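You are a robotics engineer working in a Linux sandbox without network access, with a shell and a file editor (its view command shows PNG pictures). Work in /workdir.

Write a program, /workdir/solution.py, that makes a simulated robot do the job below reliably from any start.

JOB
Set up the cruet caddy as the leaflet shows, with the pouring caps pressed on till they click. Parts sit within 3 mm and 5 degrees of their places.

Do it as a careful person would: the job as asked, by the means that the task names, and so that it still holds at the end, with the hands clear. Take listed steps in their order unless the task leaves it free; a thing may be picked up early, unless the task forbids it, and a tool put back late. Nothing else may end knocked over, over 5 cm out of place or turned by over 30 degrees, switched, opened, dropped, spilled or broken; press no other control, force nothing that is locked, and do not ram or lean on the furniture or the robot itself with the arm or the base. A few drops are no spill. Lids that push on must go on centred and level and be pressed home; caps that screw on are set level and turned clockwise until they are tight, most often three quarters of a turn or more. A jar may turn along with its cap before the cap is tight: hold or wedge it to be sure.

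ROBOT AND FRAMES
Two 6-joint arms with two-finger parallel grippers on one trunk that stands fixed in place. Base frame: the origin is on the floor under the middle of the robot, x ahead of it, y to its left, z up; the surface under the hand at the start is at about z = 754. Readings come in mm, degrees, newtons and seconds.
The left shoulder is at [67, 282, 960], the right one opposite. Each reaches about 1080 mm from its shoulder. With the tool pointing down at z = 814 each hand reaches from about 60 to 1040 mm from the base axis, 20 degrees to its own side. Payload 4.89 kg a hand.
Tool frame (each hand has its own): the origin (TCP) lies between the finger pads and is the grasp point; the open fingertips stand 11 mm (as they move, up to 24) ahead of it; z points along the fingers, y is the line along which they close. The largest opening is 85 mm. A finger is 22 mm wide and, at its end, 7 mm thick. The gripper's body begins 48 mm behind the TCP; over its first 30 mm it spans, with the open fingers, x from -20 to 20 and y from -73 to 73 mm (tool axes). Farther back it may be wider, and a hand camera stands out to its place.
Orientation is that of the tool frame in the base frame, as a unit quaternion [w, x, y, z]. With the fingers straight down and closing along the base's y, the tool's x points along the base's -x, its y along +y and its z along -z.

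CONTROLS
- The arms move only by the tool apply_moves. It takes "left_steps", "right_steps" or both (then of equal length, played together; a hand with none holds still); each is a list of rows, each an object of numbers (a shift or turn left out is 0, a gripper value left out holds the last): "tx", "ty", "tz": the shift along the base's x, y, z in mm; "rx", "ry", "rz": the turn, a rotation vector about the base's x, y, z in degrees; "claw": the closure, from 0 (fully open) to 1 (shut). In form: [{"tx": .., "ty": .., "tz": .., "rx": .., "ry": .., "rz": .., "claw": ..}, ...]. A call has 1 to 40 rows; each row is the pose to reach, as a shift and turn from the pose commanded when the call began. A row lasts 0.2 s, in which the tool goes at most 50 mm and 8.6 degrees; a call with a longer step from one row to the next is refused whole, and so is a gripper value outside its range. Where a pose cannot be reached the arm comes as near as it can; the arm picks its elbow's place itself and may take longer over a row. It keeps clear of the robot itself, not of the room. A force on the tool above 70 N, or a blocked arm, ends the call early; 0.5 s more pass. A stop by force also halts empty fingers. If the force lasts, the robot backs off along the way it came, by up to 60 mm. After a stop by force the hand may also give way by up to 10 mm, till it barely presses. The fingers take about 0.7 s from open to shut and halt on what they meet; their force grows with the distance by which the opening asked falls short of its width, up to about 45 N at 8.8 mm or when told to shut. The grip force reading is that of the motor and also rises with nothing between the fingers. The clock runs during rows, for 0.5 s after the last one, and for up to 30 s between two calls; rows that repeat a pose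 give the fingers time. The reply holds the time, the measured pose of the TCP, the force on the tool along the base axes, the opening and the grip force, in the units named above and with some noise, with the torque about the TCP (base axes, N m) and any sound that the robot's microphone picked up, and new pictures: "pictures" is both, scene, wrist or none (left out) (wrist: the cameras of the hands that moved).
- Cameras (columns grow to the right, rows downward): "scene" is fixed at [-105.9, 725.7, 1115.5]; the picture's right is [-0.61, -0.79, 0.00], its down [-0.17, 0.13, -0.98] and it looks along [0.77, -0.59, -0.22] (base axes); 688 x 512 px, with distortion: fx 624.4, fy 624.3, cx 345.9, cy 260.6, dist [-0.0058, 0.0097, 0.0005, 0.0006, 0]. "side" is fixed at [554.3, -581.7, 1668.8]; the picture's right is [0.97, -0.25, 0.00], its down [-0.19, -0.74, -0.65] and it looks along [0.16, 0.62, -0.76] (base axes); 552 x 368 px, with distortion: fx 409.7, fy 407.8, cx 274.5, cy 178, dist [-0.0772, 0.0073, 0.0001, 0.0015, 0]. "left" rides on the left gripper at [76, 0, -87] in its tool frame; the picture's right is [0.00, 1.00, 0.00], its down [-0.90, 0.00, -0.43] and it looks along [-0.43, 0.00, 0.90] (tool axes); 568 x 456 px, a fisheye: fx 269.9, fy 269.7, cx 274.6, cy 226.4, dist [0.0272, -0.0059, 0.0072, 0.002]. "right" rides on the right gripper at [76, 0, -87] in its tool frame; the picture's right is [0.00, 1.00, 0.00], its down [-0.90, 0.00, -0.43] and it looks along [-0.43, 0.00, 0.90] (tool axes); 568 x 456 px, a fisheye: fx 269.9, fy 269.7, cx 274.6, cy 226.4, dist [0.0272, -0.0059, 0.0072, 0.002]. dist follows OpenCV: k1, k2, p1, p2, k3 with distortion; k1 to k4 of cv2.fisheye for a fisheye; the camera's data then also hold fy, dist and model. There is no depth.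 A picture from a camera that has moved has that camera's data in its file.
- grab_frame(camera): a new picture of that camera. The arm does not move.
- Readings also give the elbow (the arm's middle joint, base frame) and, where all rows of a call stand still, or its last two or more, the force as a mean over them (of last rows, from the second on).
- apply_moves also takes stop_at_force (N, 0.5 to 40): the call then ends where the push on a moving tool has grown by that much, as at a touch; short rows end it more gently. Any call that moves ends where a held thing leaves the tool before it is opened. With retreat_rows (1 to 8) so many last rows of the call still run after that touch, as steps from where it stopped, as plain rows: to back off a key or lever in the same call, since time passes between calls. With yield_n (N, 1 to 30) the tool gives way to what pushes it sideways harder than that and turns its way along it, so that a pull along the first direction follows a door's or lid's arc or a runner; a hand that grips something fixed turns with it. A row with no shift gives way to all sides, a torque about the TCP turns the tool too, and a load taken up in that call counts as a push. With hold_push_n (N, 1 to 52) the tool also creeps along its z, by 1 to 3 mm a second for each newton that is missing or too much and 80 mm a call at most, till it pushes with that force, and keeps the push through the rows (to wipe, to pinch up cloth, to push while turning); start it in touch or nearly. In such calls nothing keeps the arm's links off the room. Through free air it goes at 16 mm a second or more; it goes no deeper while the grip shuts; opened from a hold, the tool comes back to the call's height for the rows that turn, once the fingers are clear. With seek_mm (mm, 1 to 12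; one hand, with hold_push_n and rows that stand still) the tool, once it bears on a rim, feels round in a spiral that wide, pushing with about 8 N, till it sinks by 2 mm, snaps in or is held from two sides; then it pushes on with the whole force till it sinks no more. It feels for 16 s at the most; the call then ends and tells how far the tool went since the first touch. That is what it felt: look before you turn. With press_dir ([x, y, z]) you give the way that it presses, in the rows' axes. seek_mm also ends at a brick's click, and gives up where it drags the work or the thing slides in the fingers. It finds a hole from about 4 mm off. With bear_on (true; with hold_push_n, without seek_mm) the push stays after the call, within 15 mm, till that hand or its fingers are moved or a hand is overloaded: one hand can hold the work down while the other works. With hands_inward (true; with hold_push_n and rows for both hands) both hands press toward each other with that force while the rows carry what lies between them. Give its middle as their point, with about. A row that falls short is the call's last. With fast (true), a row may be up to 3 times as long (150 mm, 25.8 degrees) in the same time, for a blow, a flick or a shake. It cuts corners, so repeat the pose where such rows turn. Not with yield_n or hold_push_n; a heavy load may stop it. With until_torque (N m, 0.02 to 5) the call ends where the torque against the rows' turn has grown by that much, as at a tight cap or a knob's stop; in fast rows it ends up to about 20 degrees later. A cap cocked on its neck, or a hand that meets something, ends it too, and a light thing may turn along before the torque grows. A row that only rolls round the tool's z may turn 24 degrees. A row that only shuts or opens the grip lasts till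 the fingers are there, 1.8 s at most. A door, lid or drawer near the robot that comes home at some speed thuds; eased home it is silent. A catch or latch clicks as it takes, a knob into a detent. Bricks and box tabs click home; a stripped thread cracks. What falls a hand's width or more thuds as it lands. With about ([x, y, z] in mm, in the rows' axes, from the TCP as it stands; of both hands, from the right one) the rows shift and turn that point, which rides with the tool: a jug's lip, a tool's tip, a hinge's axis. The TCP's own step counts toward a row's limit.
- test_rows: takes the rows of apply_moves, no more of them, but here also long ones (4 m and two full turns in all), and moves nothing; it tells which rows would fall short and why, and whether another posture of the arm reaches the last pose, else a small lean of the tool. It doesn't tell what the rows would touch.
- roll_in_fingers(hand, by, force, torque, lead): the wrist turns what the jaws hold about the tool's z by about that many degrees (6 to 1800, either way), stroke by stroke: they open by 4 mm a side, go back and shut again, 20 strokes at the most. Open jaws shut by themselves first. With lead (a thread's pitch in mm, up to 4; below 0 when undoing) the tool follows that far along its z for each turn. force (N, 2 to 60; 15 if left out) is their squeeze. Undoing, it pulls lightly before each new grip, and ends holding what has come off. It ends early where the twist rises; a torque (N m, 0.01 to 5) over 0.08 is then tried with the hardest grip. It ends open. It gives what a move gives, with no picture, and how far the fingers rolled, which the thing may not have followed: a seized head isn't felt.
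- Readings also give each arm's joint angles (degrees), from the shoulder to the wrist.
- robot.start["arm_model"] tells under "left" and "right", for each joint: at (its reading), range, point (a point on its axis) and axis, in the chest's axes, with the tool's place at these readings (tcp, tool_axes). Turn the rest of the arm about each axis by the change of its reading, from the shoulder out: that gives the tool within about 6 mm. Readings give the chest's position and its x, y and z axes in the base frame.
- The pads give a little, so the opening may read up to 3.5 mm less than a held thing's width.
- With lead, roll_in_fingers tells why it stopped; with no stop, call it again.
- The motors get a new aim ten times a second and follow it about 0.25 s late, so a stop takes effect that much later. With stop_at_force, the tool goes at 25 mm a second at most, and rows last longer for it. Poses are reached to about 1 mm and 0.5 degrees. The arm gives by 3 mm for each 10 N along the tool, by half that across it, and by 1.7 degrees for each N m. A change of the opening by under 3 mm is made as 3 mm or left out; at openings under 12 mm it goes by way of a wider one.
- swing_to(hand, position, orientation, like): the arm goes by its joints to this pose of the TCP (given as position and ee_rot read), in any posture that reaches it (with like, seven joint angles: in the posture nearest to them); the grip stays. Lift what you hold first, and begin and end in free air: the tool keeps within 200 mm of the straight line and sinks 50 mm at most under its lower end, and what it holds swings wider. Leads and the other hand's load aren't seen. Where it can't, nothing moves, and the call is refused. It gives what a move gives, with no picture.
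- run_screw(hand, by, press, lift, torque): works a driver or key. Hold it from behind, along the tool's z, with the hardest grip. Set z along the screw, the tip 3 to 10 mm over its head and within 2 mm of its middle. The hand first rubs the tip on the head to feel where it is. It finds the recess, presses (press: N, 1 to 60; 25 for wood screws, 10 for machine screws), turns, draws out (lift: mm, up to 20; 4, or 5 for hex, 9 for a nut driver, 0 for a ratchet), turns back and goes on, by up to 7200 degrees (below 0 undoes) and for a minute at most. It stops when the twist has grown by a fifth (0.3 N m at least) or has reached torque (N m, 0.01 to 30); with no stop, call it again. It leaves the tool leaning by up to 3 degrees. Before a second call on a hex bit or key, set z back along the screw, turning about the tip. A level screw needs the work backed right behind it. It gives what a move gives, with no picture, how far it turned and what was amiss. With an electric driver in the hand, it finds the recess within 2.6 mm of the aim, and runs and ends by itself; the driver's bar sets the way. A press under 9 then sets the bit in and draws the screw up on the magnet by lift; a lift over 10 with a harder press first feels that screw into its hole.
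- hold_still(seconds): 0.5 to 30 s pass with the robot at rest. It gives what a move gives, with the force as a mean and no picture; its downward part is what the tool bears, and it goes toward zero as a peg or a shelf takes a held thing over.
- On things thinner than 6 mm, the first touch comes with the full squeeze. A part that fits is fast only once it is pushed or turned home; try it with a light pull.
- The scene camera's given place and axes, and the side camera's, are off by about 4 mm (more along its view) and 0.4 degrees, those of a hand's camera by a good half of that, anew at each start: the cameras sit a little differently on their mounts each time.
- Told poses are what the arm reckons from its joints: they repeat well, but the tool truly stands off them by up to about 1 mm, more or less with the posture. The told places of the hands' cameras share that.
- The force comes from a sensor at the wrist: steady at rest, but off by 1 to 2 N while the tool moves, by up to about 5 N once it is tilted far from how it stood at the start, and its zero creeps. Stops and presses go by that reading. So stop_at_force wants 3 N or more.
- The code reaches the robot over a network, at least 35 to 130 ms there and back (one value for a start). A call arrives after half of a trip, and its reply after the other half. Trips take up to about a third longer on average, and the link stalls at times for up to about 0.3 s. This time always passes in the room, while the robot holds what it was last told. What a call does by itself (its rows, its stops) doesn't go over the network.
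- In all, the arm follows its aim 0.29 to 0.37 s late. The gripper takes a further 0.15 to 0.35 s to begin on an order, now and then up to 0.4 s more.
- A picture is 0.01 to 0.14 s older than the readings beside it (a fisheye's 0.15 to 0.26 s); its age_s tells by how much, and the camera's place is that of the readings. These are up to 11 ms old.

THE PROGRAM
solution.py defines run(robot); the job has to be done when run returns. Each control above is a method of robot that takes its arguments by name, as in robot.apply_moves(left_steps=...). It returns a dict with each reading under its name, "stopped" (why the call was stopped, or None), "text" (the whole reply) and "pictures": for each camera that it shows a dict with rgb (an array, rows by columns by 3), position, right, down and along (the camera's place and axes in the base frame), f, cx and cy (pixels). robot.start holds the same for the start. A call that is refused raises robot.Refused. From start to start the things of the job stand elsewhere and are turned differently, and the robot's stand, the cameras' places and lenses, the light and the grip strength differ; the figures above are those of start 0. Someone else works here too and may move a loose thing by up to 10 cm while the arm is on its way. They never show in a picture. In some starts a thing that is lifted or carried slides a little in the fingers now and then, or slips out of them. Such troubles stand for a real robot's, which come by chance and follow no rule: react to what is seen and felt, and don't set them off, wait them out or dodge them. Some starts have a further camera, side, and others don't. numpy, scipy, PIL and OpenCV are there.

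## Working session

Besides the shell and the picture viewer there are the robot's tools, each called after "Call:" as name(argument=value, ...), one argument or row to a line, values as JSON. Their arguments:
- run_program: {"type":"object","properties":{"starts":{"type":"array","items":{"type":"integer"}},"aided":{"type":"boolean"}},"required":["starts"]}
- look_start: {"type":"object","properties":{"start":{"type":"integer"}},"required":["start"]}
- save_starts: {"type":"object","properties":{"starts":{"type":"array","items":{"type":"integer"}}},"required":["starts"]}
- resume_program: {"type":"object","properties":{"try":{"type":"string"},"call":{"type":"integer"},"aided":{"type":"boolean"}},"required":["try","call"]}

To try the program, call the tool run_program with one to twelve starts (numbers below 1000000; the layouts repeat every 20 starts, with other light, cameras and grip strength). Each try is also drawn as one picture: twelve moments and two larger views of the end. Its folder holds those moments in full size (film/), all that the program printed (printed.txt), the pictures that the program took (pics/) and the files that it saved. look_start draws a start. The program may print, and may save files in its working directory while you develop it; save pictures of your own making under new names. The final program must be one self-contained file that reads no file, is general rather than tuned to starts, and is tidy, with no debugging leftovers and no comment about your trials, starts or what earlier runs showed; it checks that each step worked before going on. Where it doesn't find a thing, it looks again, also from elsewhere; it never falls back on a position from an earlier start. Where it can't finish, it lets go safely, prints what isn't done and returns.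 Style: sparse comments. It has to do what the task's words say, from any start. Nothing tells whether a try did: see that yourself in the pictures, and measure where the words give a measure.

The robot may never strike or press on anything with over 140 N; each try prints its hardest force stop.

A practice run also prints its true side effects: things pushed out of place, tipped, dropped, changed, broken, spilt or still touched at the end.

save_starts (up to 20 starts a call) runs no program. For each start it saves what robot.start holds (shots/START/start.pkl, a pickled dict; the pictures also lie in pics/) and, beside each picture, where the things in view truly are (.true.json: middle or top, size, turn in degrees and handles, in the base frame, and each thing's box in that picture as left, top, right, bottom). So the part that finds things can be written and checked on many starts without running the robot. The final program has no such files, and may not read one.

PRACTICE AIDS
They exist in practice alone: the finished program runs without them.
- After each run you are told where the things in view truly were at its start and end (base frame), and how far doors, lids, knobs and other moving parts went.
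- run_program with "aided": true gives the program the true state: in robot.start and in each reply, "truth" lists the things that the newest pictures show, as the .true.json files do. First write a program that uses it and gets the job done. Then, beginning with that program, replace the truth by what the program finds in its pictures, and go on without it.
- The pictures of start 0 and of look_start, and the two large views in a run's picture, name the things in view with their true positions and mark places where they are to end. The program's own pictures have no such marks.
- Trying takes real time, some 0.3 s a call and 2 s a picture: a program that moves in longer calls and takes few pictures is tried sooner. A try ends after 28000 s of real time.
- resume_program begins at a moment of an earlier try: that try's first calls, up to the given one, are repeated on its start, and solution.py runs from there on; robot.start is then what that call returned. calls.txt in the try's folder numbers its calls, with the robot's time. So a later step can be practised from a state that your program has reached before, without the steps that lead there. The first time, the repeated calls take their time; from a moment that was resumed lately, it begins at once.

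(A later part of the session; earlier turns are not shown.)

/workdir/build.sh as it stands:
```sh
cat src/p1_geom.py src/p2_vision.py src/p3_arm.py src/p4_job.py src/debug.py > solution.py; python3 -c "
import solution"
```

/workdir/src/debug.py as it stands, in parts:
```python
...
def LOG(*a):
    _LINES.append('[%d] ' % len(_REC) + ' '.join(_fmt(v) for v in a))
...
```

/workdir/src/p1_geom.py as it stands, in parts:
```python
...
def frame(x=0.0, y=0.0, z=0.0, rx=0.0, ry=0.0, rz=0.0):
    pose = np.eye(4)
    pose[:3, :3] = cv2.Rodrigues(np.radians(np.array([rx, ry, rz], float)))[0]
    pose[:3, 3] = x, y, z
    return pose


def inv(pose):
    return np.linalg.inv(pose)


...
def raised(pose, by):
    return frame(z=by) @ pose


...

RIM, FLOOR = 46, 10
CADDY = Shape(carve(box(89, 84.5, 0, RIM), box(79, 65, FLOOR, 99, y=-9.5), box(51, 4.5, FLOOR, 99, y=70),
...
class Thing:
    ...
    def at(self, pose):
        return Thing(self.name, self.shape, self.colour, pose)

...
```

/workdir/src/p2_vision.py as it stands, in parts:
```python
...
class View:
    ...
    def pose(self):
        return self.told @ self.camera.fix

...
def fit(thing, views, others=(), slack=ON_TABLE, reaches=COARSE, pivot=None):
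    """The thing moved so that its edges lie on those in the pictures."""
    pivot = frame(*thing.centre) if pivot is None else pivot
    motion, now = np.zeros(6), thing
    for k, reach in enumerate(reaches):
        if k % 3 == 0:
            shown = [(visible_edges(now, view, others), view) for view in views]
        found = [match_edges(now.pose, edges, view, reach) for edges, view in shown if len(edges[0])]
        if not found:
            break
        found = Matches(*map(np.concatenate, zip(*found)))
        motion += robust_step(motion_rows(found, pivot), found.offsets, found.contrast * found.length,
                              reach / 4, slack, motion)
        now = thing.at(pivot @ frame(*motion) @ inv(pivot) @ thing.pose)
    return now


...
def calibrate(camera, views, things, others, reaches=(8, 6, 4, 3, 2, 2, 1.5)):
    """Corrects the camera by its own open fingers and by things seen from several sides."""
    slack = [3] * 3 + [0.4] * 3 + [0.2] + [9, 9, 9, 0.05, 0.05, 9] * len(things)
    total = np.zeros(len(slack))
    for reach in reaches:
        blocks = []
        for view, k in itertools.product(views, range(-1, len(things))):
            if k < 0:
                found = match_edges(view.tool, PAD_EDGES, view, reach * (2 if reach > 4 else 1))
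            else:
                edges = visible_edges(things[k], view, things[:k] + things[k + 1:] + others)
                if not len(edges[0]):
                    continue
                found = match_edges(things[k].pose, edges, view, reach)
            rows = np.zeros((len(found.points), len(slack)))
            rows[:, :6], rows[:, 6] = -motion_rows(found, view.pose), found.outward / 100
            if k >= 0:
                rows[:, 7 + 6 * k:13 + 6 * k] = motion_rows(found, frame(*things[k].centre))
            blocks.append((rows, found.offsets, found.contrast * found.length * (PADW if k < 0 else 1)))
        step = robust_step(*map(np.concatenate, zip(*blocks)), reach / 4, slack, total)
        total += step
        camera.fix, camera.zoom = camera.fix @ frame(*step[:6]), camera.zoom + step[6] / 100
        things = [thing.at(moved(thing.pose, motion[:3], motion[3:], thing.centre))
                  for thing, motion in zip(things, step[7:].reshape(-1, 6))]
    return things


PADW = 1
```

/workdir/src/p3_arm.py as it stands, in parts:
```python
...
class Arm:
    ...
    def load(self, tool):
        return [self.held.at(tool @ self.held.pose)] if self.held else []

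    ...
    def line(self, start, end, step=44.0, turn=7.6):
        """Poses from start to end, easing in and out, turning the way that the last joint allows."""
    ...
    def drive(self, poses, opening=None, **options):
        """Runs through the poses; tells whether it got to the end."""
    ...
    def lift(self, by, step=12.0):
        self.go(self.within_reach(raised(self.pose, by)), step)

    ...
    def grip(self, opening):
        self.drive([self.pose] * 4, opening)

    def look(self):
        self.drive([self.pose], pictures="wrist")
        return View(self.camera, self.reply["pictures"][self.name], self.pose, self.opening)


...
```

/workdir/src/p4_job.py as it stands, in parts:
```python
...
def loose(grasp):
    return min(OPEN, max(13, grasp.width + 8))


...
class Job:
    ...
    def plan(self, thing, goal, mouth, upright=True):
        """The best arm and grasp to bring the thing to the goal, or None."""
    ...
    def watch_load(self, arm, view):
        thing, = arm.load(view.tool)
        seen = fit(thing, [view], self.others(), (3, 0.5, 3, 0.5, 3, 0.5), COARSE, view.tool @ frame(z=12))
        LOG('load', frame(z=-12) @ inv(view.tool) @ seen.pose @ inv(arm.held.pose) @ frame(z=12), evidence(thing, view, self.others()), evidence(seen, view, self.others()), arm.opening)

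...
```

```bash
cd /workdir && cat src/p3_arm.py && cat src/debug.py
```

```text
# ---------------------------------------------------------------- arms

DOWN = frame(ry=180)
OPEN = 85.0
FULL_SPAN = 803.0


class Trouble(Exception):
    """A step did not go as it should."""


def between(a, b, part, spin=None):
    """A pose on the way from a to b, turning about the vertical by spin."""
    change = b @ inv(a)
    spin = yaw_of(change) if spin is None else spin
    lean = turn_of(frame(rz=-spin) @ change)
    pose = frame(rz=spin * part) @ frame(0, 0, 0, *(lean * part)) @ a
    pose[:3, 3] = a[:3, 3] + (b[:3, 3] - a[:3, 3]) * part
    return pose


def yaw_of(pose):
    return np.degrees(np.arctan2(pose[1, 0] - pose[0, 1], pose[0, 0] + pose[1, 1]))


class Arm:
    def __init__(self, robot, name):
        self.robot, self.name, self.side = robot, name, 1 if name == "left" else -1
        self.reply = robot.start
        self.shoulder = np.add(robot.start["chest position"], robot.start["arm_model"][name]["point"][0])
        self.camera = Camera()
        self.held = None  # a Thing with its pose in the tool frame

    @property
    def pose(self):
        w, x, y, z = self.reply[f"{self.name}_ee_rot"]
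        return frame(*self.reply[f"{self.name}_position"], *Rotation.from_quat([x, y, z, w]).as_rotvec(degrees=True))

    @property
    def opening(self):
        return self.reply[f"{self.name}_grip_width"]

    @property
    def force(self):
        return np.array(self.reply.get(f"{self.name}_mean force") or self.reply[f"{self.name}_contact_force"])

    def load(self, tool):
        return [self.held.at(tool @ self.held.pose)] if self.held else []

    def posture(self, tool):
        """The span from shoulder to wrist, the bearing of the arm and the roll of the last joint."""
        wrist = tool[:3, 3] - 242 * tool[:3, 2] - self.shoulder
        bearing = np.arctan2(wrist[1], wrist[0]) + self.side * np.arcsin(min(1, 134 / norm(wrist[:2])))
        ahead = np.array([np.cos(bearing), np.sin(bearing), 0])
        link = np.cross(tool[:3, 2], np.cross(UP, ahead))
        joint = wrist - 100 * unit(link)
        span = np.hypot(joint @ ahead, joint[2]) if norm(link) > 0.4 else np.inf
        return span, np.degrees(bearing), np.degrees(np.arctan2(-link @ tool[:3, 1], -link @ tool[:3, 0]))

    def reaches(self, tool):
        span, _, roll = self.posture(tool)
        return 210 < span <= FULL_SPAN and abs(roll) < 166

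    def within_reach(self, tool):
        inward = unit((self.shoulder - tool[:3, 3]) * (1, 1, 0))
        for _ in range(150):
            if self.posture(tool)[0] <= FULL_SPAN:
                break
            tool = moved(tool, 3 * inward)
        return tool

    def body(self, tool, opening):
        """Points on the hand and the wrist."""
        bearing = np.radians(self.posture(tool)[1])
        aside = np.array([-np.sin(bearing), np.cos(bearing), 0])
        wrist = tool[:3, 3] - 242 * tool[:3, 2]
        joint = wrist - 100 * unit(np.cross(tool[:3, 2], aside))
        balls = np.array([wrist, joint, joint + 67 * self.side * aside, joint + 134 * self.side * aside])
        return np.vstack([apply(tool, hand_shape(round(opening)).skin), *(balls[:, None] + 65 * BALL)])

    def line(self, start, end, step=44.0, turn=7.6):
        """Poses from start to end, easing in and out, turning the way that the last joint allows."""
        (_, bearing, roll), (_, new_bearing, new_roll) = self.posture(start), self.posture(end)
        spin = yaw_of(end @ inv(start))
        spin += 360 * round((new_roll - roll + new_bearing - bearing - spin) / 360)
        sweep = np.hypot(spin, norm(turn_of(frame(rz=-spin) @ end @ inv(start))))
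        count = int(max(norm(end[:3, 3] - start[:3, 3]) / step, sweep / turn)) + 3
        speeds = np.minimum(np.minimum(np.arange(count) + 1, count - np.arange(count)), 3)
        return [between(start, end, part, spin) for part in np.cumsum(speeds) / speeds.sum()]

    def drive(self, poses, opening=None, **options):
        """Runs through the poses; tells whether it got to the end."""
        base = self.pose
        for first in range(0, len(poses), 40):
            rows = []
            for pose in poses[first:first + 40]:
                values = np.r_[pose[:3, 3] - base[:3, 3], turn_of(pose @ inv(base))]
                rows.append(dict(zip(("tx", "ty", "tz", "rx", "ry", "rz"), values.tolist())))
                if opening is not None:
                    rows[-1]["claw"] = float(np.clip(1 - opening / OPEN, 0, 1))
            self.reply = self.robot.apply_moves(**{f"{self.name}_steps": rows}, **options)
            if self.reply["stopped"]:
                return False
            base = pose
        return True

    def follow(self, poses, opening=None):
        if not self.drive(poses, opening) or norm(self.pose[:3, 3] - poses[-1][:3, 3]) > 12:
            raise Trouble(f"the {self.name} arm fell short: {self.reply['stopped']}")

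    def go(self, end, step=30.0):
        self.follow(self.line(self.pose, end, step))

    def lift(self, by, step=12.0):
        self.go(self.within_reach(raised(self.pose, by)), step)

    def lower(self, legs, force):
        """Goes down by legs of (depth, mm a row) until something pushes back; tells whether it did."""
        depths = [0.0]
        for depth, step in legs:
            if depth > depths[-1]:
                depths += list(np.linspace(depths[-1], depth, 2 + int((depth - depths[-1]) / step))[1:])
        return not self.drive([raised(self.pose, -depth) for depth in depths[1:]], stop_at_force=force)

    def grip(self, opening):
        self.drive([self.pose] * 4, opening)

    def look(self):
        self.drive([self.pose], pictures="wrist")
        return View(self.camera, self.reply["pictures"][self.name], self.pose, self.opening)


BALL = unit(np.array([step for step in itertools.product((-1, 0, 1), repeat=3) if any(step)], float))


import pickle, traceback, time as _time
_LINES = []
_REC = []
def _fmt(a):
    if isinstance(a, np.ndarray) and a.shape == (4, 4):
        return '<' + ' '.join('%.2f' % v for v in a[:3, 3]) + ' | ' + ' '.join('%.2f' % v for v in turn_of(a)) + '>'
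    if isinstance(a, (np.ndarray, tuple, list)):
        return '(' + ' '.join(_fmt(v) for v in a) + ')'
    if isinstance(a, (float, np.floating)):
        return '%.2f' % a
    return str(a)
def LOG(*a):
    _LINES.append('[%d] ' % len(_REC) + ' '.join(_fmt(v) for v in a))
class _Spy:
    def __init__(s, r):
        s._r = r; s.start = r.start; s.Refused = r.Refused
    def __getattr__(s, n):
        def f(**k):
            r = getattr(s._r, n)(**k)
            c = dict(r)
            if c.get('pictures'):
                c['pictures'] = {h: dict(p, rgb=cv2.imencode('.png', np.asarray(p['rgb']))[1]) for h, p in r['pictures'].items()}
            _REC.append((n, k, c))
            x = {a: b for a, b in r.items() if b and a not in ('pictures', 'text', 'truth', 'time') and not a.startswith(('left', 'right', 'chest'))}
            if x: LOG('  *', x)
            return r
        return f
_run = run
def run(robot):
    t0 = _time.process_time()
    try:
        _run(_Spy(robot))
    except Exception:
        LOG(traceback.format_exc()); print(traceback.format_exc()[-600:])
    LOG('cpu', _time.process_time() - t0)
    open('log.txt', 'w').write('\n'.join(_LINES) + '\n')
    pickle.dump((robot.start, _REC), open('rec.pkl', 'wb'))
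```

```bash
cd /workdir && cat src/p4_job.py
```

```text
# ---------------------------------------------------------------- the leaflet's parts and their grasps

Pinch = collections.namedtuple("Pinch", "point across width depth squeeze", defaults=[10.0])
Grasp = collections.namedtuple("Grasp", "tool width squeeze")
Part = collections.namedtuple("Part", "name shape colour host place mouth")
Plan = collections.namedtuple("Plan", "cost arm grasp start goal")
X, Y, Z = (1, 0, 0), (0, 1, 0), (0, 0, 1)

# In the leaflet's order. A place is in the host's frame; the mouth is the height over it where the part enters.
PARTS = [
    Part("long divider", LONG_DIVIDER, "wood", "caddy", frame(0, -9.5, FLOOR), 36),
    Part("short divider", SHORT_DIVIDER, "wood", "caddy", frame(-14, -9.5, FLOOR, rz=90), 36),
    Part("number sign", SIGN, "wood", "caddy", frame(0, 70, FLOOR), 36),
    Part("vinegar cruet", CRUET, "white", "caddy", frame(-48, -43.5, FLOOR), 52),
    Part("soy cruet", CRUET, "black", "caddy", frame(-48, 24.5, FLOOR), 52),
    Part("blue cap", CAP, "blue", "vinegar cruet", frame(z=88), 12),
    Part("red cap", CAP, "red", "soy cruet", frame(z=88), 12),
    Part("chilli pot", POT, "green", "caddy", frame(34, -43.5, FLOOR), 52),
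    Part("wipes carton", CARTON, "orange", "caddy", frame(34, 24.5, FLOOR), 52),
    Part("pot lid", LID, "green", "chilli pot", frame(z=53), 7),
]
PLATES = (LONG_DIVIDER, SHORT_DIVIDER, SIGN)
PINCHES = {
    LONG_DIVIDER: [Pinch((5, 0, 40), Y, 6, 12)],
    SHORT_DIVIDER: [Pinch((18, 0, 40), Y, 6, 12)],
    SIGN: [Pinch((0, 0, 125), Y, 8, 15)],
    CRUET: [Pinch((0, 0, 60), Y, 49, 6)],
    CAP: [Pinch((0, 0, 10), Y, 34, 7.5)],
    POT: [Pinch((0, 24.3, 50), Y, 3.4, 9), Pinch((37.3, 0, 50), X, 3.4, 9)],
    CARTON: [Pinch((0, 0, 68), X, 80, 6, 2.5)],
    LID: [Pinch((0, 0, 22), tuple(frame(rz=yaw)[:3, 0]), 21, 7) for yaw in range(0, 180, 30)],
}


def symmetries(shape):
    step = 15 if shape.round else 360 if shape is LONG_DIVIDER else 180
    return [frame(rz=yaw) for yaw in range(0, 360, step)]


def wide(grasp):
    return min(OPEN, grasp.width + 16)


def loose(grasp):
    return min(OPEN, max(13, grasp.width + 8))


@functools.lru_cache(None)
def grasps(shape):
    """The ways to hold a shape, each with the tool's pose in the shape's frame."""
    found = []
    for pinch, swing, flip in itertools.product(PINCHES[shape], range(0, 360, 15), (1, -1)):
        across = flip * np.array(pinch.across, float)
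        along = frame(0, 0, 0, *(across * swing))[:3, :3] @ (np.array(X) if across[2] else -UP)
        corner = 11 * min(abs(np.sin(np.radians(swing))), abs(np.cos(np.radians(swing))))
        tool = np.eye(4)
        tool[:3] = np.c_[np.cross(across, along), across, along,
                         pinch.point + along * (pinch.depth - corner - fingertip(pinch.width))]
        grasp = Grasp(tool, pinch.width, pinch.squeeze)
        if shape.distance(apply(tool, hand_shape(round(loose(grasp))).skin)).min() > 2:
            found.append(grasp)
    return found


def nearest_twin(shape, goal, pose):
    """Of the poses in which the shape looks as at the goal, the one turned least from this pose."""
    yaw = yaw_of(inv(goal) @ pose)
    step = 360 / len(symmetries(shape))
    return goal @ frame(rz=yaw if shape.round else step * round(yaw / step))


def misfit(thing, goal):
    """How far the thing is beside its goal, above it, and turned from it."""
    goal = nearest_twin(thing.shape, goal, thing.pose)
    off = thing.centre - thing.at(goal).centre
    return norm(off[:2]), off[2], norm(turn_of(inv(goal) @ thing.pose))


# ---------------------------------------------------------------- the job

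WORK_AREA = ((340, 1130), (-600, 620))
SURVEY = {"left": [(480, 140, -25, 0), (740, 150, -15, 8), (740, 420, -10, 5), (500, 420, 15, 0)],
          "right": [(480, -100, 25, 0), (780, -90, 20, 8), (800, -340, 0, 8), (480, -370, -15, 0)]}
SURVEY_HEIGHT = 335
CLOSE_UP = (20, 20, 1, 0.1, 0.1, 20)
FREE = (10, 10, 10, 5, 5, 10)
SURE = 0.45


class Job:
    def __init__(self, robot):
        self.robot = robot
        self.arms = [Arm(robot, "right"), Arm(robot, "left")]
        self.table = 754.0  # as the task gives it, until the cameras have measured it
        self.things = {}
        self.seated = []

    # -------- what stands where

    def others(self, *names):
        return [thing for name, thing in self.things.items() if name not in names]

    def riders(self, name):
        """The seated parts that a thing bears."""
        on_it = [part.name for part in PARTS if part.host == name and part.name in self.seated]
        return on_it + [rider for child in on_it for rider in self.riders(child)]

    def note(self, thing):
        """Keeps a thing's new pose, and moves what it bears along."""
        for name in self.riders(thing.name):
            rider = self.things[name]
            self.things[name] = rider.at(thing.pose @ inv(self.things[thing.name].pose) @ rider.pose)
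        self.things[thing.name] = thing
        if thing.shape is LEAFLET:
            self.things["easel"] = Thing("easel", EASEL, pose=thing.pose @ inv(LEAFLET_LEAN))
        if thing.shape in PLATES and thing.pose[2, 2] > 0.95 and not self.in_caddy(thing):
            name = f"rest of the {thing.name}"
            self.things[name] = Thing(name, rest_shape(thing.shape), pose=thing.pose)

    def in_caddy(self, thing):
        return np.abs(apply(inv(self.things["caddy"].pose), thing.centre)[:2]).max() < 90

    def room(self, points, things, enough=25.0):
        return min(clearance(points, things, enough), points[:, 2].min() - self.table + 6)

    def stances(self, shape):
        if shape is LEAFLET:
            return [raised(LEAFLET_LEAN, self.table)]
        return [frame(z=self.table + REST_FLOOR * (shape in PLATES))]

    # -------- moving about

    def parking(self, arm):
        return frame(400, 500 * arm.side, self.table + SURVEY_HEIGHT) @ DOWN

    def park(self, arm):
        if norm(arm.pose[:3, 3] - self.parking(arm)[:3, 3]) > 30:
            self.travel(arm, self.parking(arm))

    def take_turn(self, arm):
        for other in self.arms:
            if other is not arm:
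                self.park(other)

    def sweep(self, arm, tool, opening):
        return np.vstack([arm.body(tool, opening)] + [thing.skin for thing in arm.load(tool)])

    def travel(self, arm, end, opening=None):
        """Up, across and down, over all that stands on the table."""
        start, things, widest = arm.pose, self.others(), max(arm.opening, opening or 0)
        step = 30 if arm.held else 44
        best = None
        for height in range(120, 340, 25):
            corners = [arm.within_reach(raised(pose, max(0, self.table + height - self.sweep(arm, pose, widest)[:, 2].min())))
                       for pose in (start, end)]
            across = arm.line(*corners, step)
            room = min(self.room(self.sweep(arm, pose, widest), things) for pose in across)
            if best is None or room > best[0]:
                best = room, corners, across
            if room >= 18:
                break
        _, (up, over), path = best
        if norm(up[:3, 3] - start[:3, 3]) > 1:
            path = arm.line(start, up, step) + path
        if norm(over[:3, 3] - end[:3, 3]) > 1:
            path = path + arm.line(over, end, step)
        arm.follow(path, opening)

    def viewpoint(self, arm, target, yaw, lean, distance):
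        """A clear pose from which the hand's camera looks at the target."""
        bearing = np.degrees(np.arctan2(*(target - arm.shoulder)[1::-1]))
        tool = frame(*target, rz=bearing + yaw) @ frame(ry=-lean) @ DOWN
        for distance in range(distance, 520, 20):
            pose = arm.within_reach(tool @ frame(0.2 * distance - 76, 0, 87 - 0.98 * distance))
            if self.room(self.sweep(arm, pose, OPEN), self.others()) >= 20:
                break
        return pose

    # -------- finding

    def survey(self, arm, again=0):
        self.take_turn(arm)
        views = []
        for x, y, yaw, lean in SURVEY[arm.name]:
            spot = frame(x - 40 * again, y + 45 * again * arm.side, self.table + SURVEY_HEIGHT, rz=yaw + 35 * again * arm.side)
            self.travel(arm, arm.within_reach(spot @ frame(ry=-lean) @ DOWN), OPEN)
            views.append(arm.look())
        return views

    def get_to_know_the_table(self):
        for arm in self.arms:
            arm.lift(self.table + SURVEY_HEIGHT - arm.pose[2, 3], 30)
        views = [view for arm in self.arms for view in self.survey(arm)]
        score, caddy = search(Thing("caddy", CADDY, "wood"), self.stances(CADDY), views, WORK_AREA, [], (20, 20, 20, 0.02, 0.02, 20))
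        self.table = caddy.pose[2, 3]
        self.note(caddy)
        self.note(search(Thing("leaflet", LEAFLET, "white"), self.stances(LEAFLET), views, WORK_AREA, self.others(), CLOSE_UP)[1])
        heights = []
        for arm in self.arms[::-1]:
            self.take_turn(arm)
            own = [view for view in views if view.camera is arm.camera]
            for yaw, lean, distance in ((-80, 0, 270), (0, 30, 310), (80, 0, 270)):
                self.travel(arm, self.viewpoint(arm, caddy.centre, yaw, lean, distance))
                own.append(arm.look())
            caddy, = calibrate(arm.camera, own, [caddy], [])
            heights.append(caddy.pose[2, 3])
            LOG('calib', arm.name, arm.camera.fix, arm.camera.zoom, caddy.pose)
        self.table = np.mean(heights)
        self.note(caddy)
        for part in sorted(PARTS, key=lambda part: -part.shape.radius):
            score, thing = search(Thing(*part[:3]), self.stances(part.shape), views, WORK_AREA, self.others())
            LOG('found', part.name, score, thing.pose)
            self.note(thing)

    # -------- planning

    def headroom(self, thing, tool, grasp):
        """How far over the grasp the open fingers are clear of the thing's top."""
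        tips = apply(tool, np.array([(x, 0, fingertip(wide(grasp))) for x in (-11, 11)]))
        return thing.skin[:, 2].max() - tips[:, 2].min() + 12

    def hold_cost(self, arm, thing, grasp, opening, rise):
        tool = thing.pose @ grasp.tool
        lean = angle(tool[:3, 2], -UP)
        if lean > 50 or not arm.reaches(tool) or not arm.reaches(raised(tool, rise)):
            return np.inf
        body, others = arm.body(tool, opening), self.others(thing.name)
        room = min(self.room(body + up * UP, others, 12) for up in (0, 20, 45))
        if room < 0.5:
            return np.inf
        upper = body[body[:, 2] > body[:, 2].min() + 15]
        span, _, roll = arm.posture(tool)
        eye = apply(raised(tool, rise), np.array([76.0, 0, -87]))
        blind = np.mean(np.any([other.hides(thing.skin[::9] + rise * UP / 2, eye) for other in others], 0))
        return (20 / room + 40 / self.room(upper, others) + lean / 3 + 10 * ramp(span, 720, FULL_SPAN)
                + 5 * ramp(abs(roll), 130, 166) + abs(roll) / 90 + 15 * blind)

    def plan(self, thing, goal, mouth, upright=True):
        """The best arm and grasp to bring the thing to the goal, or None."""
        plans = []
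        for arm, grasp in itertools.product(self.arms, grasps(thing.shape)):
            if upright and (goal @ grasp.tool)[2, 2] > -0.99:
                continue
            rise = self.headroom(thing, thing.pose @ grasp.tool, grasp)
            ends = []
            for pose, opening, up in ((thing.pose, wide(grasp), rise), (goal, loose(grasp), mouth + 40)):
                twins = symmetries(thing.shape)
                costs = [self.hold_cost(arm, thing.at(pose @ twin), grasp, opening, up) for twin in twins]
                if min(costs) == np.inf:
                    break
                ends.append((min(costs), pose @ twins[np.argmin(costs)]))
            else:
                plans.append(Plan(ends[0][0] + ends[1][0], arm, grasp, ends[0][1], ends[1][1]))
        return min(plans, key=lambda plan: plan.cost, default=None)

    # -------- handling

    def pick(self, thing, plan):
        arm, grasp = plan.arm, plan.grasp
        thing, others, views = thing.at(plan.start), self.others(thing.name), []
        rise = self.headroom(thing, thing.pose @ grasp.tool, grasp)
        self.take_turn(arm)
        self.travel(arm, arm.within_reach(raised(thing.pose @ grasp.tool, rise + 60)), OPEN)
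        for k in range(2):
            views.append(arm.look())
            thing = fit(thing, views, others, CLOSE_UP)
            LOG('seen', thing.pose, likeness(thing, views[-1:], others))
            arm.follow(arm.line(arm.pose, raised(thing.pose @ grasp.tool, rise), 30), wide(grasp) if k else None)
        if arm.lower([(rise, 5)], 8):
            raise Trouble(f"the fingers met something on the way to the {thing.name}")
        arm.grip(grasp.width - grasp.squeeze)
        LOG('grip', arm.opening, arm.force, arm.reply[arm.name + '_gripper_force'])
        view = arm.look()
        # The jaws centre the thing and turn it flat; the rest stays as it was seen.
        off = inv(view.tool) @ thing.pose @ grasp.tool
        LOG('off', off)
        arm.held = thing.at(frame(off[0, 3], 0, off[2, 3], ry=turn_of(off)[1]) @ inv(grasp.tool))
        del self.things[thing.name]
        self.watch_load(arm, view)
        arm.lift(30)

    def watch_load(self, arm, view):
        thing, = arm.load(view.tool)
        seen = fit(thing, [view], self.others(), (3, 0.5, 3, 0.5, 3, 0.5), COARSE, view.tool @ frame(z=12))
        LOG('load', frame(z=-12) @ inv(view.tool) @ seen.pose @ inv(arm.held.pose) @ frame(z=12), evidence(thing, view, self.others()), evidence(seen, view, self.others()), arm.opening)

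    def put_in(self, part, plan):
        arm = plan.arm
        place = inv(self.things[part.host].pose) @ plan.goal
        self.travel(arm, raised(plan.goal @ inv(arm.held.pose), part.mouth + 35))
        for k in range(2):
            view = arm.look()
            self.watch_load(arm, view)
            for name in dict.fromkeys(("caddy", part.host)):
                others = self.others(name) + arm.load(view.tool)
                host = fit(self.things[name], [view], others, CLOSE_UP if name == "caddy" else (2, 2, 0.1, 0.02, 0.02, 2))
                LOG('host', name, inv(self.things[name].pose) @ host.pose, likeness(host, [view], others))
                self.note(host)
            goal = self.things[part.host].pose @ place
            arm.go(raised(goal, part.mouth + 4) @ inv(view.tool @ arm.held.pose) @ arm.pose, 15)
        top = arm.pose[2, 3]
        touched = arm.lower([(8, 1), (part.mouth, 3), (part.mouth + 10, 1)], 6)
        LOG('lowered', touched, part.mouth + 4 - top + arm.pose[2, 3], arm.force, arm.reply['stopped'])
        if part.shape is CAP:
            arm.drive([arm.pose] * 12, hold_push_n=45)
            LOG('pressed', part.mouth + 4 - top + arm.pose[2, 3], arm.force, arm.reply['stopped'])
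        thing = arm.held.at(goal)
        arm.grip(loose(plan.grasp))
        arm.held = None
        arm.lift(45)
        view = arm.look()
        others = self.others()
        thing = fit(thing, [view], others, FREE)
        LOG('placed', inv(goal) @ thing.pose, likeness(thing, [view], others))
        self.things[part.name] = fit(thing.at(goal), [view], others, ON_TABLE)
        self.seated.append(part.name)

    def work(self):
        self.get_to_know_the_table()
        for part in PARTS:
            thing = self.things[part.name]
            plan = self.plan(thing, self.things[part.host].pose @ part.place, part.mouth)
            LOG('==', part.name, plan and (plan.cost, plan.arm.name))
            if plan is None:
                continue
            self.pick(thing, plan)
            self.put_in(part, plan)
        for arm in self.arms:
            self.park(arm)


def run(robot):
    Job(robot).work()
```

```bash
cd /workdir && ls runs runs/005_start3 && tail -40 runs/005_start3/log.txt | cut -c1-400 && cat t_lib.py truth.py
```

```text
runs:
002_start0
003_start0
004_start20
004_start21
004_start22
004_start23
004_start24
004_start25
004_start26
004_start27
004_start28
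004_start29
005_start3

runs/005_start3:
calls.txt
film
film.png
log.txt
pics
printed.txt
rec.pkl
solution.py
[127] == blue cap (8.78 left)
[130] seen <783.38 38.94 741.99 | 0.01 0.01 -12.12> 0.72
[132] seen <783.56 39.31 742.35 | 0.02 0.03 -17.09> 0.84
[135] grip 34.00 (0.28 0.28 0.77) 26.80
[136] off <0.19 0.49 -0.20 | 0.25 -0.11 0.14>
[136] load <-0.80 -0.04 1.20 | 0.10 3.23 -0.01> (93.00 0.85 0.89) (93.00 0.92 0.89) 34.00
[139] load <-0.06 -0.02 0.06 | 0.18 1.24 -0.00> (93.00 0.87 1.00) (93.00 0.89 1.00) 34.00
[139] host caddy <0.36 -0.41 -0.33 | 0.04 -0.04 -0.10> 0.98
[139] host vinegar cruet <-0.59 -0.72 -0.00 | 0.00 -0.00 -0.01> 0.77
[141] load <-0.39 -0.02 0.62 | 0.08 1.58 -0.00> (93.00 0.85 1.00) (93.00 0.88 1.00) 34.00
[141] host caddy <0.02 0.32 -0.41 | 0.07 -0.04 0.01> 0.97
[141] host vinegar cruet <0.03 0.05 0.01 | -0.00 -0.00 0.02> 0.72
[143]   * {'stopped': "stopped in row 18 (left hand): the force on the tool changed by as much as was asked; the commanded pose now lies on the row's line, as far along as the tool got", 'stopped in row 18 (left hand)': "the force on the tool changed by as much as was asked; the commanded pose now lies on the row's line, as far along as the tool got"}
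[143] lowered True 1.30 (0.60 0.10 2.00) stopped in row 18 (left hand): the force on the tool changed by as much as was asked; the commanded pose now lies on the row's line, as far along as the tool got
[144]   * {'heard': 'snap'}
[144] pressed -12.80 (-3.47 1.71 32.66) None
[146] Traceback (most recent call last):
  File "solution.py", line 1100, in run
    _run(_Spy(robot))
    ~~~~^^^^^^^^^^^^^
  File "solution.py", line 1066, in run
    Job(robot).work()
    ~~~~~~~~~~~~~~~^^
  File "solution.py", line 1060, in work
    self.put_in(part, plan)
    ~~~~~~~~~~~^^^^^^^^^^^^
  File "solution.py", line 1043, in put_in
    arm.lift(45)
    ~~~~~~~~^^^^
  File "solution.py", line 713, in lift
    self.go(self.within_reach(raised(self.pose, by)), step)
    ~~~~~~~^^^^^^^^^^^^^^^^^^^^^^^^^^^^^^^^^^^^^^^^^^^^^^^^
  File "solution.py", line 710, in go
    self.follow(self.line(self.pose, end, step))
    ~~~~~~~~~~~^^^^^^^^^^^^^^^^^^^^^^^^^^^^^^^^^
  File "solution.py", line 707, in follow
    raise Trouble(f"the {self.name} arm fell short: {self.reply['stopped']}")
<run_path>.Trouble: the left arm fell short: None

[146] cpu 17.47
import sys,pickle,time
exec(open('src/p1_geom.py').read()+open('src/p2_vision.py').read())
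np.set_printoptions(precision=2,suppress=True,linewidth=170)
cv2.setNumThreads(1)
def tool(r,h):
    w,x,y,z=r[h+'_ee_rot'];return frame(*r[h+'_position'],*Rotation.from_quat([x,y,z,w]).as_rotvec(degrees=True))
yaw=lambda T:np.degrees(np.arctan2(T[1,0],T[0,0]))
def load(n):
    T,log=pickle.load(open(f'data/survey{n}.pkl','rb'));cams={'left':Camera(),'right':Camera()};V=[]
    for name,h,p,r in log:
        p['rgb']=cv2.imdecode(p['rgb'],1);v=View(cams[h],p,tool(r,h),85);v.kind=name;v.h=h;V.append(v)
    return T,cams,V
SH={'cruet caddy':(CADDY,'wood'),'leaflet':(LEAFLET,'white'),'number sign':(SIGN,'wood'),'long divider':(LONG_DIVIDER,'wood'),'short divider':(SHORT_DIVIDER,'wood'),'wipes carton':(CARTON,'orange'),'vinegar cruet':(CRUET,'white'),'soy cruet':(CRUET,'black'),'chilli pot':(POT,'green'),'chilli pot lid':(LID,'green'),'pouring cap':(CAP,'red')}
def true_thing(t):
    sh,c=SH[t['name']];P=frame(*t['centre'][:2],t['foot_top_z'][0],rz=t['yaw'])
    if sh is LEAFLET: P=P@frame(y=-96.5)@LEAFLET_LEAN
    return Thing(t['name'],sh,c,P)
def colmap(v):
    px=np.dstack(np.meshgrid(np.arange(568),np.arange(456)));o=np.zeros((456,568,3))
    for c,k in dict(wood=(0,130,130),orange=(0,100,255),red=(60,0,255),blue=(255,0,0),green=(0,255,0),white=(200,200,200),black=(90,0,90)).items(): o+=v.has_colour(c,px)[...,None]*k
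    return np.clip(o,0,255).astype(np.uint8)
def overlay(v,things,k=1,others=()):
    im=cv2.resize((255*(v.lens['rgb'][...,::-1]/255.)**.75).astype(np.uint8),None,fx=k,fy=k,interpolation=cv2.INTER_CUBIC)
    for t in things:
        e=visible_edges(t,v,[o for o in list(things)+list(others) if o is not t])
        for u in (v.project(apply(t.pose,e[0]))+.5)*k-.5: cv2.circle(im,(int(u[0]*8),int(u[1]*8)),6,(0,0,255),-1,cv2.LINE_AA,3)
    return im
import pickle,json,glob
def truth(i):
    T={}
    for f in glob.glob(f'shots/{i}/pics/*.true.json'):
        for t in json.load(open(f))['things']:
            T[(t['name'],tuple(t['centre']))]=t
    return [T[k] for k in sorted(T)]
def start(i): return pickle.load(open(f'shots/{i}/start.pkl','rb'))
```

```bash
cd /workdir && python3 -c "
import pickle
s,rec=pickle.load(open('runs/005_start3/rec.pkl','rb'))
for n,k,r in rec[-4:]:
    print(n,{a:(b if 'steps' not in a else (len(b),b[-1])) for a,b in k.items()})
    print(r['text'][:1500]); print()
"; nproc; free -g
```

```text
apply_moves {'left_steps': (22, {'tx': 0.0, 'ty': 0.0, 'tz': -22.0, 'rx': -2.4226555838494014e-17, 'ry': -1.7061345402901455e-17, 'rz': 5.5595553499102134e-15}), 'stop_at_force': 6}
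time: 324.9
left_position: [471.7, 35.9, 866.8]
left_ee_rot: [0.0, 0.306, 0.952, 0.004]
left_contact_force: [0.6, 0.1, 2.0]
left_wrist_torque: [-0.02, 0.08, 0.0]
left_grip_width: 34.0
left_gripper_force: 27.1
left_joint angles: [29.4, 20.1, 0.0, 109.6, 129.6, 90.4, -6.3]
left_elbow: [184.0, 341.9, 1359.1]
right_position: [399.4, -499.9, 1078.1]
right_ee_rot: [-0.002, 0.0, 1.0, -0.003]
right_contact_force: [0.3, 0.8, 0.0]
right_wrist_torque: [-0.11, 0.05, -0.01]
right_grip_width: 57.3
right_gripper_force: 0.1
right_joint angles: [-35.5, -23.3, 0.0, 117.8, 94.4, 90.3, -35.6]
right_elbow: [-72.9, -315.9, 1350.0]
left joints allow a turn about the tool's z of: [160.0, -180.0]
chest position: [0.1, 0.1, 960.1]
chest axes: [[1.0, 0.0, 0.0], [0.0, 1.0, 0.0], [0.0, 0.0, 1.0]]
stopped in row 18 (left hand): the force on the tool changed by as much as was asked; the commanded pose now lies on the row's line, as far along as the tool got

apply_moves {'left_steps': (12, {'tx': 0.0, 'ty': 0.0, 'tz': 0.0, 'rx': -2.4226555838494014e-17, 'ry': -1.7061345402901455e-17, 'rz': 5.5595553499102134e-15}), 'hold_push_n': 45}
time: 328.0
left_position: [473.7, 34.7, 852.7]
left_ee_rot: [0.005, 0.306, 0.952, 0.0]
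left_contact_force: [-4.6, 2.7, 44.3]
left_mean force: [-3.47, 1.71, 32.66]
left_wrist_torque: [-0.04, 0.27, 0.01]
left_grip_width: 33.1
left_gripper_force: 26.1
left_joint angles: [29.3, 21.5, 0.0, 110.4, 132.4, 90.1, -6.5]
left_elbow: [192.9, 338.0, 1355.0]
right_position: [398.7, -499.5, 1078.2]
right_ee_rot: [-0.001, 0.0, 1.0, -0.003]
right_contact_force: [0.4, 0.5, -0.2]
right_mean force: [0.27, 0.64, -0.12]
right_wrist_torque: [-0.08, 0.08, -0.02]
right_grip_width: 57.3
right_gripper_force: 0.0
right_joint angles: [-35.5, -23.3, 0.0, 117.8, 94.4, 90.3, -35.6]
right_elbow: [-72.9, -315.9, 1350.0]
left joints allow a turn about the tool's z of: [160.0, -180.0]
chest position: [-0.6, 0.0, 960.0]
chest axes: [[1.0, 0.0, 0.0008], [0.0, 1.0, 0.0], [-0.0008, 0.0, 1.0]]
heard: snap

apply_moves {'left_steps': (4, {'tx': 0.0, 'ty': 0.0, 'tz': 0.0, 'rx': -1.2423420500637808e-17, 'ry': 2.4848953162269263e-21, 'rz': -5.256584708902034e-16, 'claw': 0.5058823529411764})}
time: 330.8
left_position: [474.4, 34.3, 853.1]
left_ee_rot: [0.005, 0.306, 0.952, 0.0]
left_contact_force: [0.2, -0.2, 0.7]
left_mean force: [-0.03, 0.16, 0.78]
left_wrist_torque: [0.03, 0.03, 0.01]
left_grip_width: 42.8
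left_gripper_force: 0.0
left_joint angles: [29.3, 21.5, 0.0, 110.3, 132.2, 90.1, -6.4]
left_elbow: [192.1, 338.0, 1355.1]
right_position: [399.6, -499.7, 1078.0]
right_ee_rot: [-0.002, 0.0, 1.0, -0.003]
right_contact_force: [0.0, 0.7, -0.1]
right_mean force: [0.2, 0.76, -0.2]
right_wrist_torque: [-0.11, 0.03, -0.01]
right_grip_width: 57.3
right_gripper_force: 0.0
right_joint angles: [-35.5, -23.3, 0.0, 117.8, 94.4, 90.3, -35.6]
right_elbow: [-72.9, -315.9, 1350.0]
left joints allow a turn about the tool's z of: [160.0, -180.0]
chest position: [0.0, 0.0, 960.1]
chest axes: [[1.0, 0.0, 0.0], [0.0, 1.0, 0.0], [0.0, 0.0, 1.0]]

apply_moves {'left_steps': (6, {'tx': 0.0, 'ty': 0.0, 'tz': 45.0, 'rx': -1.2423420500637808e-17, 'ry': 2.4848953162269263e-21, 'rz': -5.256584708902034e-16})}
time: 333.4
left_position: [471.9, 36.2, 878.9]
left_ee_rot: [-0.002, 0.307, 0.952, 0.003]
left_contact_force: [0.1, 0.1, 0.4]
left_wrist_torque: [-0.02, 0.0, -0.01]
left_grip_width: 42.3
left_gripper_force: 0.0
left_joint angles: [29.3, 19.0, 0.0, 108.8, 127.5, 90.3, -6.4]
left_elbow: [177.1, 346.0, 1362.0]
right_position: [399.6, -499.7, 1078.0]
right_ee_rot: [-0.002, 0.0, 1.0, -0.003]
right_contact_force: [0.2, 0.9, 0.0]
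right_wrist_torque: [-0.13, 0.06, -0.01]
right_grip_width: 57.3
right_gripper_force: 0.0
right_joint angles: [-35.5, -23.3, 0.0, 117.8, 94.4, 90.3, -35.6]
right_elbow: [-72.9, -315.9, 1350.0]
left joints allow a turn about the tool's z of: [160.0, -180.0]
chest position: [0.0, 0.0, 960.1]
chest axes: [[1.0, 0.0, 0.0], [0.0, 1.0, 0.0], [0.0, 0.0, 1.0]]

2
               total        used        free      shared  buff/cache   available
Mem:               3           0           3           0           0           3
Swap:              0           0           0
```

```bash
cd /workdir && python3 - <<'E'
import re
p='src/p1_geom.py';s=open(p).read();s=s.replace("RIM, FLOOR = 46, 10","RIM, FLOOR = 46, 8");open(p,'w').write(s)
p='src/p2_vision.py';s=open(p).read();s=s.replace("found.contrast * found.length * (PADW if k < 0 else 1)","found.contrast * found.length").replace("\n\n\nPADW = 1\n","\n");open(p,'w').write(s)
p='src/p4_job.py';s=open(p).read()
s=s.replace('frame(z=88), 12','frame(z=90), 10').replace("FLOOR), 36","FLOOR), 38").replace("rz=90), 36","rz=90), 38")
s=s.replace("""arm.force, arm.reply['stopped'])
        thing = arm.held.at(goal)
        arm.grip(loose(plan.grasp))
        arm.held = None
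        arm.lift(45)
""","""arm.force, arm.reply['stopped'])
            arm.drive([arm.pose] * 6, hold_push_n=2)
            LOG('eased', part.mouth + 4 - top + arm.pose[2, 3], arm.force, arm.reply[arm.name + '_contact_force'])
            self.watch_load(arm, arm.look())
        thing = arm.held.at(goal)
        arm.grip(loose(plan.grasp))
        LOG('opened', arm.pose, arm.force)
        arm.held = None
        arm.drive(arm.line(arm.pose, raised(arm.pose, 45), 12))
        LOG('lifted', arm.pose, arm.force)
""")
s=s.replace("""        LOG('placed', inv(goal) @ thing.pose,""","""        LOG('placed', arm.pose, inv(goal) @ thing.pose,""")
open(p,'w').write(s)
p='src/debug.py';s=open(p).read()
s=s.replace("not a.startswith(('left', 'right', 'chest'))}","not a.startswith(('left', 'right', 'chest', 'stopped '))}\n            if 'stopped' in x: x['stopped'] = x['stopped'][:75]")
open(p,'w').write(s)
E
tail -5 src/p2_vision.py; sh build.sh
```

```text
        total += step
        camera.fix, camera.zoom = camera.fix @ frame(*step[:6]), camera.zoom + step[6] / 100
        things = [thing.at(moved(thing.pose, motion[:3], motion[3:], thing.centre))
                  for thing, motion in zip(things, step[7:].reshape(-1, 6))]
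    return things
```

Call:
run_program(
  starts=[3],
  aided=true,
)

```text
start 3: the program ran to its end; ended at 494 s after 226 calls; force stops 0; side effects: none; picture: runs/006_start3/film.png
truly, at the start (base frame, mm): cruet caddy middle [529.0, 5.0, 766.0], turned -71.0 degrees; long divider middle [539.0, 306.0, 777.0], turned -71.0 degrees; short divider middle [460.0, 279.0, 777.0], turned -71.0 degrees; number sign middle [720.0, 402.0, 821.0], turned -89.0 degrees; soy cruet middle [648.0, -153.0, 793.0], turned -81.0 degrees; vinegar cruet middle [720.0, -187.0, 793.0], turned -174.0 degrees; chilli pot middle [718.0, -399.0, 773.0], turned -49.0 degrees; chilli pot lid middle [840.0, -220.0, 758.0], turned -109.0 degrees; wipes carton middle [809.0, -106.0, 781.0], turned 171.0 degrees; pouring cap middle [636.0, -307.0, 756.0], turned -78.0 degrees; pouring cap middle [783.0, 39.0, 756.0], turned -87.0 degrees; divider rest middle [499.0, 292.0, 754.0], turned -71.0 degrees; sign rest middle [720.0, 402.0, 754.0], turned -89.0 degrees
truly, at the end (base frame, mm): cruet caddy middle [529.0, 5.0, 766.0], turned -71.0 degrees; long divider middle [520.0, 3.0, 777.0], turned -71.0 degrees; short divider middle [516.0, 16.0, 777.0], turned -161.0 degrees; number sign middle [595.0, 28.0, 821.0], turned 109.0 degrees; soy cruet middle [534.0, 57.0, 801.0], turned -81.0 degrees; vinegar cruet middle [470.0, 37.0, 801.0], turned -168.0 degrees; chilli pot middle [500.0, -41.0, 781.0], turned -71.0 degrees; chilli pot lid middle [501.0, -41.0, 819.0], turned -71.0 degrees; wipes carton middle [564.0, -18.0, 789.0], turned 110.0 degrees; pouring cap middle [534.0, 57.0, 854.0], turned -46.0 degrees; pouring cap middle [470.0, 37.0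, 854.0], turned -104.0 degrees; divider rest middle [499.0, 292.0, 754.0], turned -71.0 degrees
```

```bash
cd /workdir && sed -n '/== blue cap/,$p' runs/006_start3/log.txt | cut -c1-200
```

```text
[127] == blue cap (8.41 left)
[130] seen <783.09 39.18 741.92 | 0.02 -0.01 174.24> 0.73
[132] seen <783.32 39.23 742.39 | 0.05 -0.02 168.01> 0.90
[135] grip 33.60 (0.19 0.10 0.91) 26.00
[136] off <0.12 -0.16 -0.10 | 0.03 0.40 0.21>
[136] load <-0.77 -0.02 1.06 | 0.16 3.96 -0.01> (92.00 0.83 0.87) (92.00 0.90 0.87) 33.60
[139] load <0.22 0.01 -0.99 | 0.11 5.25 -0.01> (92.00 0.90 1.00) (92.00 0.75 0.99) 33.60
[139] host caddy <-0.14 -0.02 -0.96 | 0.02 -0.01 0.02> 0.85
[139] host vinegar cruet <-0.04 0.16 0.01 | 0.00 0.00 0.02> 0.76
[141] load <-0.12 0.05 -0.40 | 0.11 5.18 -0.01> (92.00 0.93 1.00) (92.00 0.80 0.99) 33.60
[141] host caddy <0.01 -0.04 0.03 | 0.02 -0.04 -0.02> 0.92
[141] host vinegar cruet <-0.00 0.14 0.02 | 0.00 0.00 0.03> 0.79
[143]   * {'stopped': 'stopped in row 18 (left hand): the force on the tool changed by as much as '}
[143] lowered True 1.00 (0.40 0.00 2.20) stopped in row 18 (left hand): the force on the tool changed by as much as was asked; the commanded pose now lies on the row's line, as far along as the tool g
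[144]   * {'heard': 'snap'}
[144] pressed -13.90 (-2.66 1.85 32.01) None
[145] eased -13.60 (1.33 0.00 10.12) (1.60 -0.30 3.60)
[146] load <1.96 -0.04 1.04 | 0.00 -0.22 -0.00> (50.00 0.18 0.81) (41.00 0.61 0.66) 33.10
[147] opened <471.50 37.00 851.50 | 45.06 173.79 -0.54> (0.43 -0.02 1.23)
[148] lifted <471.30 36.80 897.00 | 44.90 173.84 -0.54> (0.60 0.10 0.60)
[149] placed <471.20 36.80 896.80 | 45.06 173.79 -0.54> <1.27 0.86 -0.76 | 2.34 -6.89 2.16> 0.84
[149] == red cap (8.42 right)
[152] seen <636.38 -307.56 742.09 | 0.00 0.00 -4.23> 0.87
[154] seen <636.43 -307.49 741.64 | 0.00 0.01 -9.58> 0.93
[157] grip 34.00 (0.21 0.38 0.23) 27.00
[158] off <0.03 -0.40 0.21 | -0.10 -0.00 -0.04>
[158] load <-0.08 -0.13 -0.41 | -0.05 0.28 0.00> (93.00 0.83 1.00) (93.00 0.86 1.00) 34.00
[161] load <0.55 0.09 -1.20 | 0.17 1.19 -0.00> (93.00 0.76 1.00) (93.00 0.81 1.00) 34.00
[161] host caddy <0.01 0.20 0.50 | -0.02 -0.02 0.03> 0.88
[161] host soy cruet <-0.46 0.16 0.01 | 0.00 -0.00 -0.04> 0.43
[163] load <0.39 0.06 -0.90 | 0.07 0.48 -0.00> (93.00 0.77 1.00) (93.00 0.80 1.00) 34.00
[163] host caddy <0.22 -0.09 0.49 | -0.02 -0.01 -0.01> 0.88
[163] host soy cruet <2.12 -0.07 0.01 | -0.00 0.00 0.02> 0.31
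[165]   * {'stopped': 'stopped in row 20 (right hand): the force on the tool changed by as much as'}
[165] lowered True 0.00 (0.80 0.50 0.60) stopped in row 20 (right hand): the force on the tool changed by as much as was asked; the commanded pose now lies on the row's line, as far along as the tool 
[166]   * {'heard': 'snap'}
[166] pressed -13.40 (-0.97 -1.94 32.35) None
[167] eased -13.20 (1.64 0.60 10.64) (1.00 0.30 2.60)
[168] load <1.33 -0.08 0.46 | 0.00 -0.29 -0.00> (49.00 0.07 0.83) (44.00 0.54 0.71) 33.10
[169] opened <534.00 57.60 852.80 | -45.26 173.86 0.00> (0.57 0.37 0.76)
[170] lifted <534.00 57.40 898.00 | -45.23 173.75 0.00> (0.20 0.30 -0.50)
[171] placed <534.00 57.50 897.70 | -45.26 173.86 0.00> <-0.34 0.36 -0.96 | 0.56 1.92 0.11> 0.80
[171] == chilli pot (12.96 right)
[173] seen <717.52 -398.09 742.17 | -0.07 0.03 -48.62> 0.78
[175] seen <717.44 -398.11 742.78 | -0.19 0.09 -48.35> 0.73
[178] grip 3.90 (0.55 0.00 0.10) 26.70
[179] off <0.32 0.13 -0.15 | -0.30 -0.23 -0.31>
[179] load <-0.56 0.01 -0.58 | -0.11 -0.81 -0.37> (267.25 0.56 0.84) (265.83 0.65 0.88) 3.90
[182] load <0.21 -0.32 -0.88 | 0.22 -0.63 0.06> (267.25 0.72 0.72) (265.90 0.73 0.73) 3.90
[182] host caddy <-0.01 0.14 0.63 | 0.05 -0.01 -0.05> 0.89
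[184] load <0.13 -0.35 -0.92 | 0.20 -0.70 0.04> (267.25 0.68 0.72) (264.87 0.75 0.73) 3.90
[184] host caddy <-0.11 -0.24 0.48 | 0.02 0.00 -0.09> 0.82
[186]   * {'stopped': 'stopped in row 34 (right hand): the force on the tool changed by as much as'}
[186] lowered True -1.80 (0.70 0.60 0.50) stopped in row 34 (right hand): the force on the tool changed by as much as was asked; the commanded pose now lies on the row's line, as far along as the tool
[187] opened <510.80 -76.20 815.50 | -29.86 177.39 -0.36> (0.36 0.55 0.36)
[188] lifted <510.90 -76.30 860.60 | -29.86 177.39 -0.36> (0.00 0.30 -0.50)
[189] placed <510.90 -76.30 860.40 | -29.86 177.39 -0.36> <0.90 -2.18 -0.69 | -1.26 -0.61 -0.12> 0.80
[189] == wipes carton (65.62 right)
[191] seen <808.88 -105.89 742.73 | -0.01 0.01 170.92> 0.87
[193] seen <809.06 -105.99 742.63 | -0.02 0.17 170.86> 0.97
[196] grip 79.60 (0.36 0.26 0.23) 4.20
[197] off <-0.09 -0.10 0.07 | 0.12 -0.25 0.10>
[197] load <-0.60 -0.13 -0.20 | 0.02 0.52 -0.01> (165.63 0.83 0.90) (165.27 0.99 0.90) 79.60
[200] load <0.13 -0.01 -0.24 | 0.16 -0.43 0.08> (165.63 0.94 0.90) (165.32 0.93 0.90) 79.60
[200] host caddy <0.14 0.15 -0.42 | 0.00 0.00 0.18> 0.95
[202] load <0.05 0.01 -0.19 | 0.06 -0.42 -0.06> (165.63 0.88 0.90) (165.32 0.91 0.90) 79.60
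[202] host caddy <-0.15 -0.06 -0.10 | 0.00 0.01 -0.06> 0.94
[204]   * {'stopped': 'stopped in row 34 (right hand): the force on the tool changed by as much as'}
[204] lowered True 0.10 (0.10 -0.70 1.00) stopped in row 34 (right hand): the force on the tool changed by as much as was asked; the commanded pose now lies on the row's line, as far along as the tool
[205] opened <563.20 -17.70 827.20 | 30.23 -177.44 0.54> (0.25 -0.26 0.35)
[206] lifted <563.20 -18.10 872.10 | 30.23 -177.44 0.54> (0.00 0.10 -0.20)
[207] placed <563.20 -18.10 872.10 | 30.23 -177.44 0.54> <0.27 -1.51 -1.51 | -0.41 0.08 0.25> 0.95
[207] == pot lid (7.23 right)
[209] seen <840.88 -219.52 742.70 | 0.01 0.01 71.18> 0.82
[211] seen <840.85 -219.59 743.07 | 0.03 0.02 71.11> 0.69
[214] grip 20.00 (0.22 0.01 0.14) 22.10
[215] off <-0.13 0.03 0.25 | -0.18 -0.07 -0.08>
[215] load <1.12 -0.08 -0.65 | -0.11 -0.65 -0.02> (154.47 0.59 1.00) (154.13 0.73 1.00) 20.00
[218] load <0.12 0.08 -0.60 | 0.11 0.47 -0.45> (154.47 0.64 1.00) (154.73 0.65 1.00) 20.00
[218] host caddy <-0.05 0.11 0.12 | 0.06 0.01 -0.05> 0.83
[218] host chilli pot <0.02 0.36 0.00 | -0.00 0.00 -0.06> 0.74
[220] load <0.18 0.28 0.18 | 0.24 -0.67 -0.65> (154.47 0.64 1.00) (155.12 0.67 1.00) 20.00
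[220] host caddy <-0.22 -0.08 0.06 | 0.05 0.01 0.03> 0.84
[220] host chilli pot <0.54 2.61 -0.03 | 0.00 -0.00 -0.60> 0.81
[222]   * {'stopped': 'stopped in row 18 (right hand): the force on the tool changed by as much as'}
[222] lowered True -0.30 (0.40 0.20 0.30) stopped in row 18 (right hand): the force on the tool changed by as much as was asked; the commanded pose now lies on the row's line, as far along as the tool
[223] opened <501.10 -41.10 843.00 | -29.83 177.16 0.18> (0.30 0.29 0.06)
[224] lifted <500.30 -41.50 887.60 | -29.85 177.28 0.18> (0.10 0.70 -0.60)
[225] placed <500.40 -41.40 887.70 | -29.83 177.16 0.36> <-0.33 -0.54 0.21 | -0.42 1.97 -0.26> 0.81
[226] cpu 20.40
```

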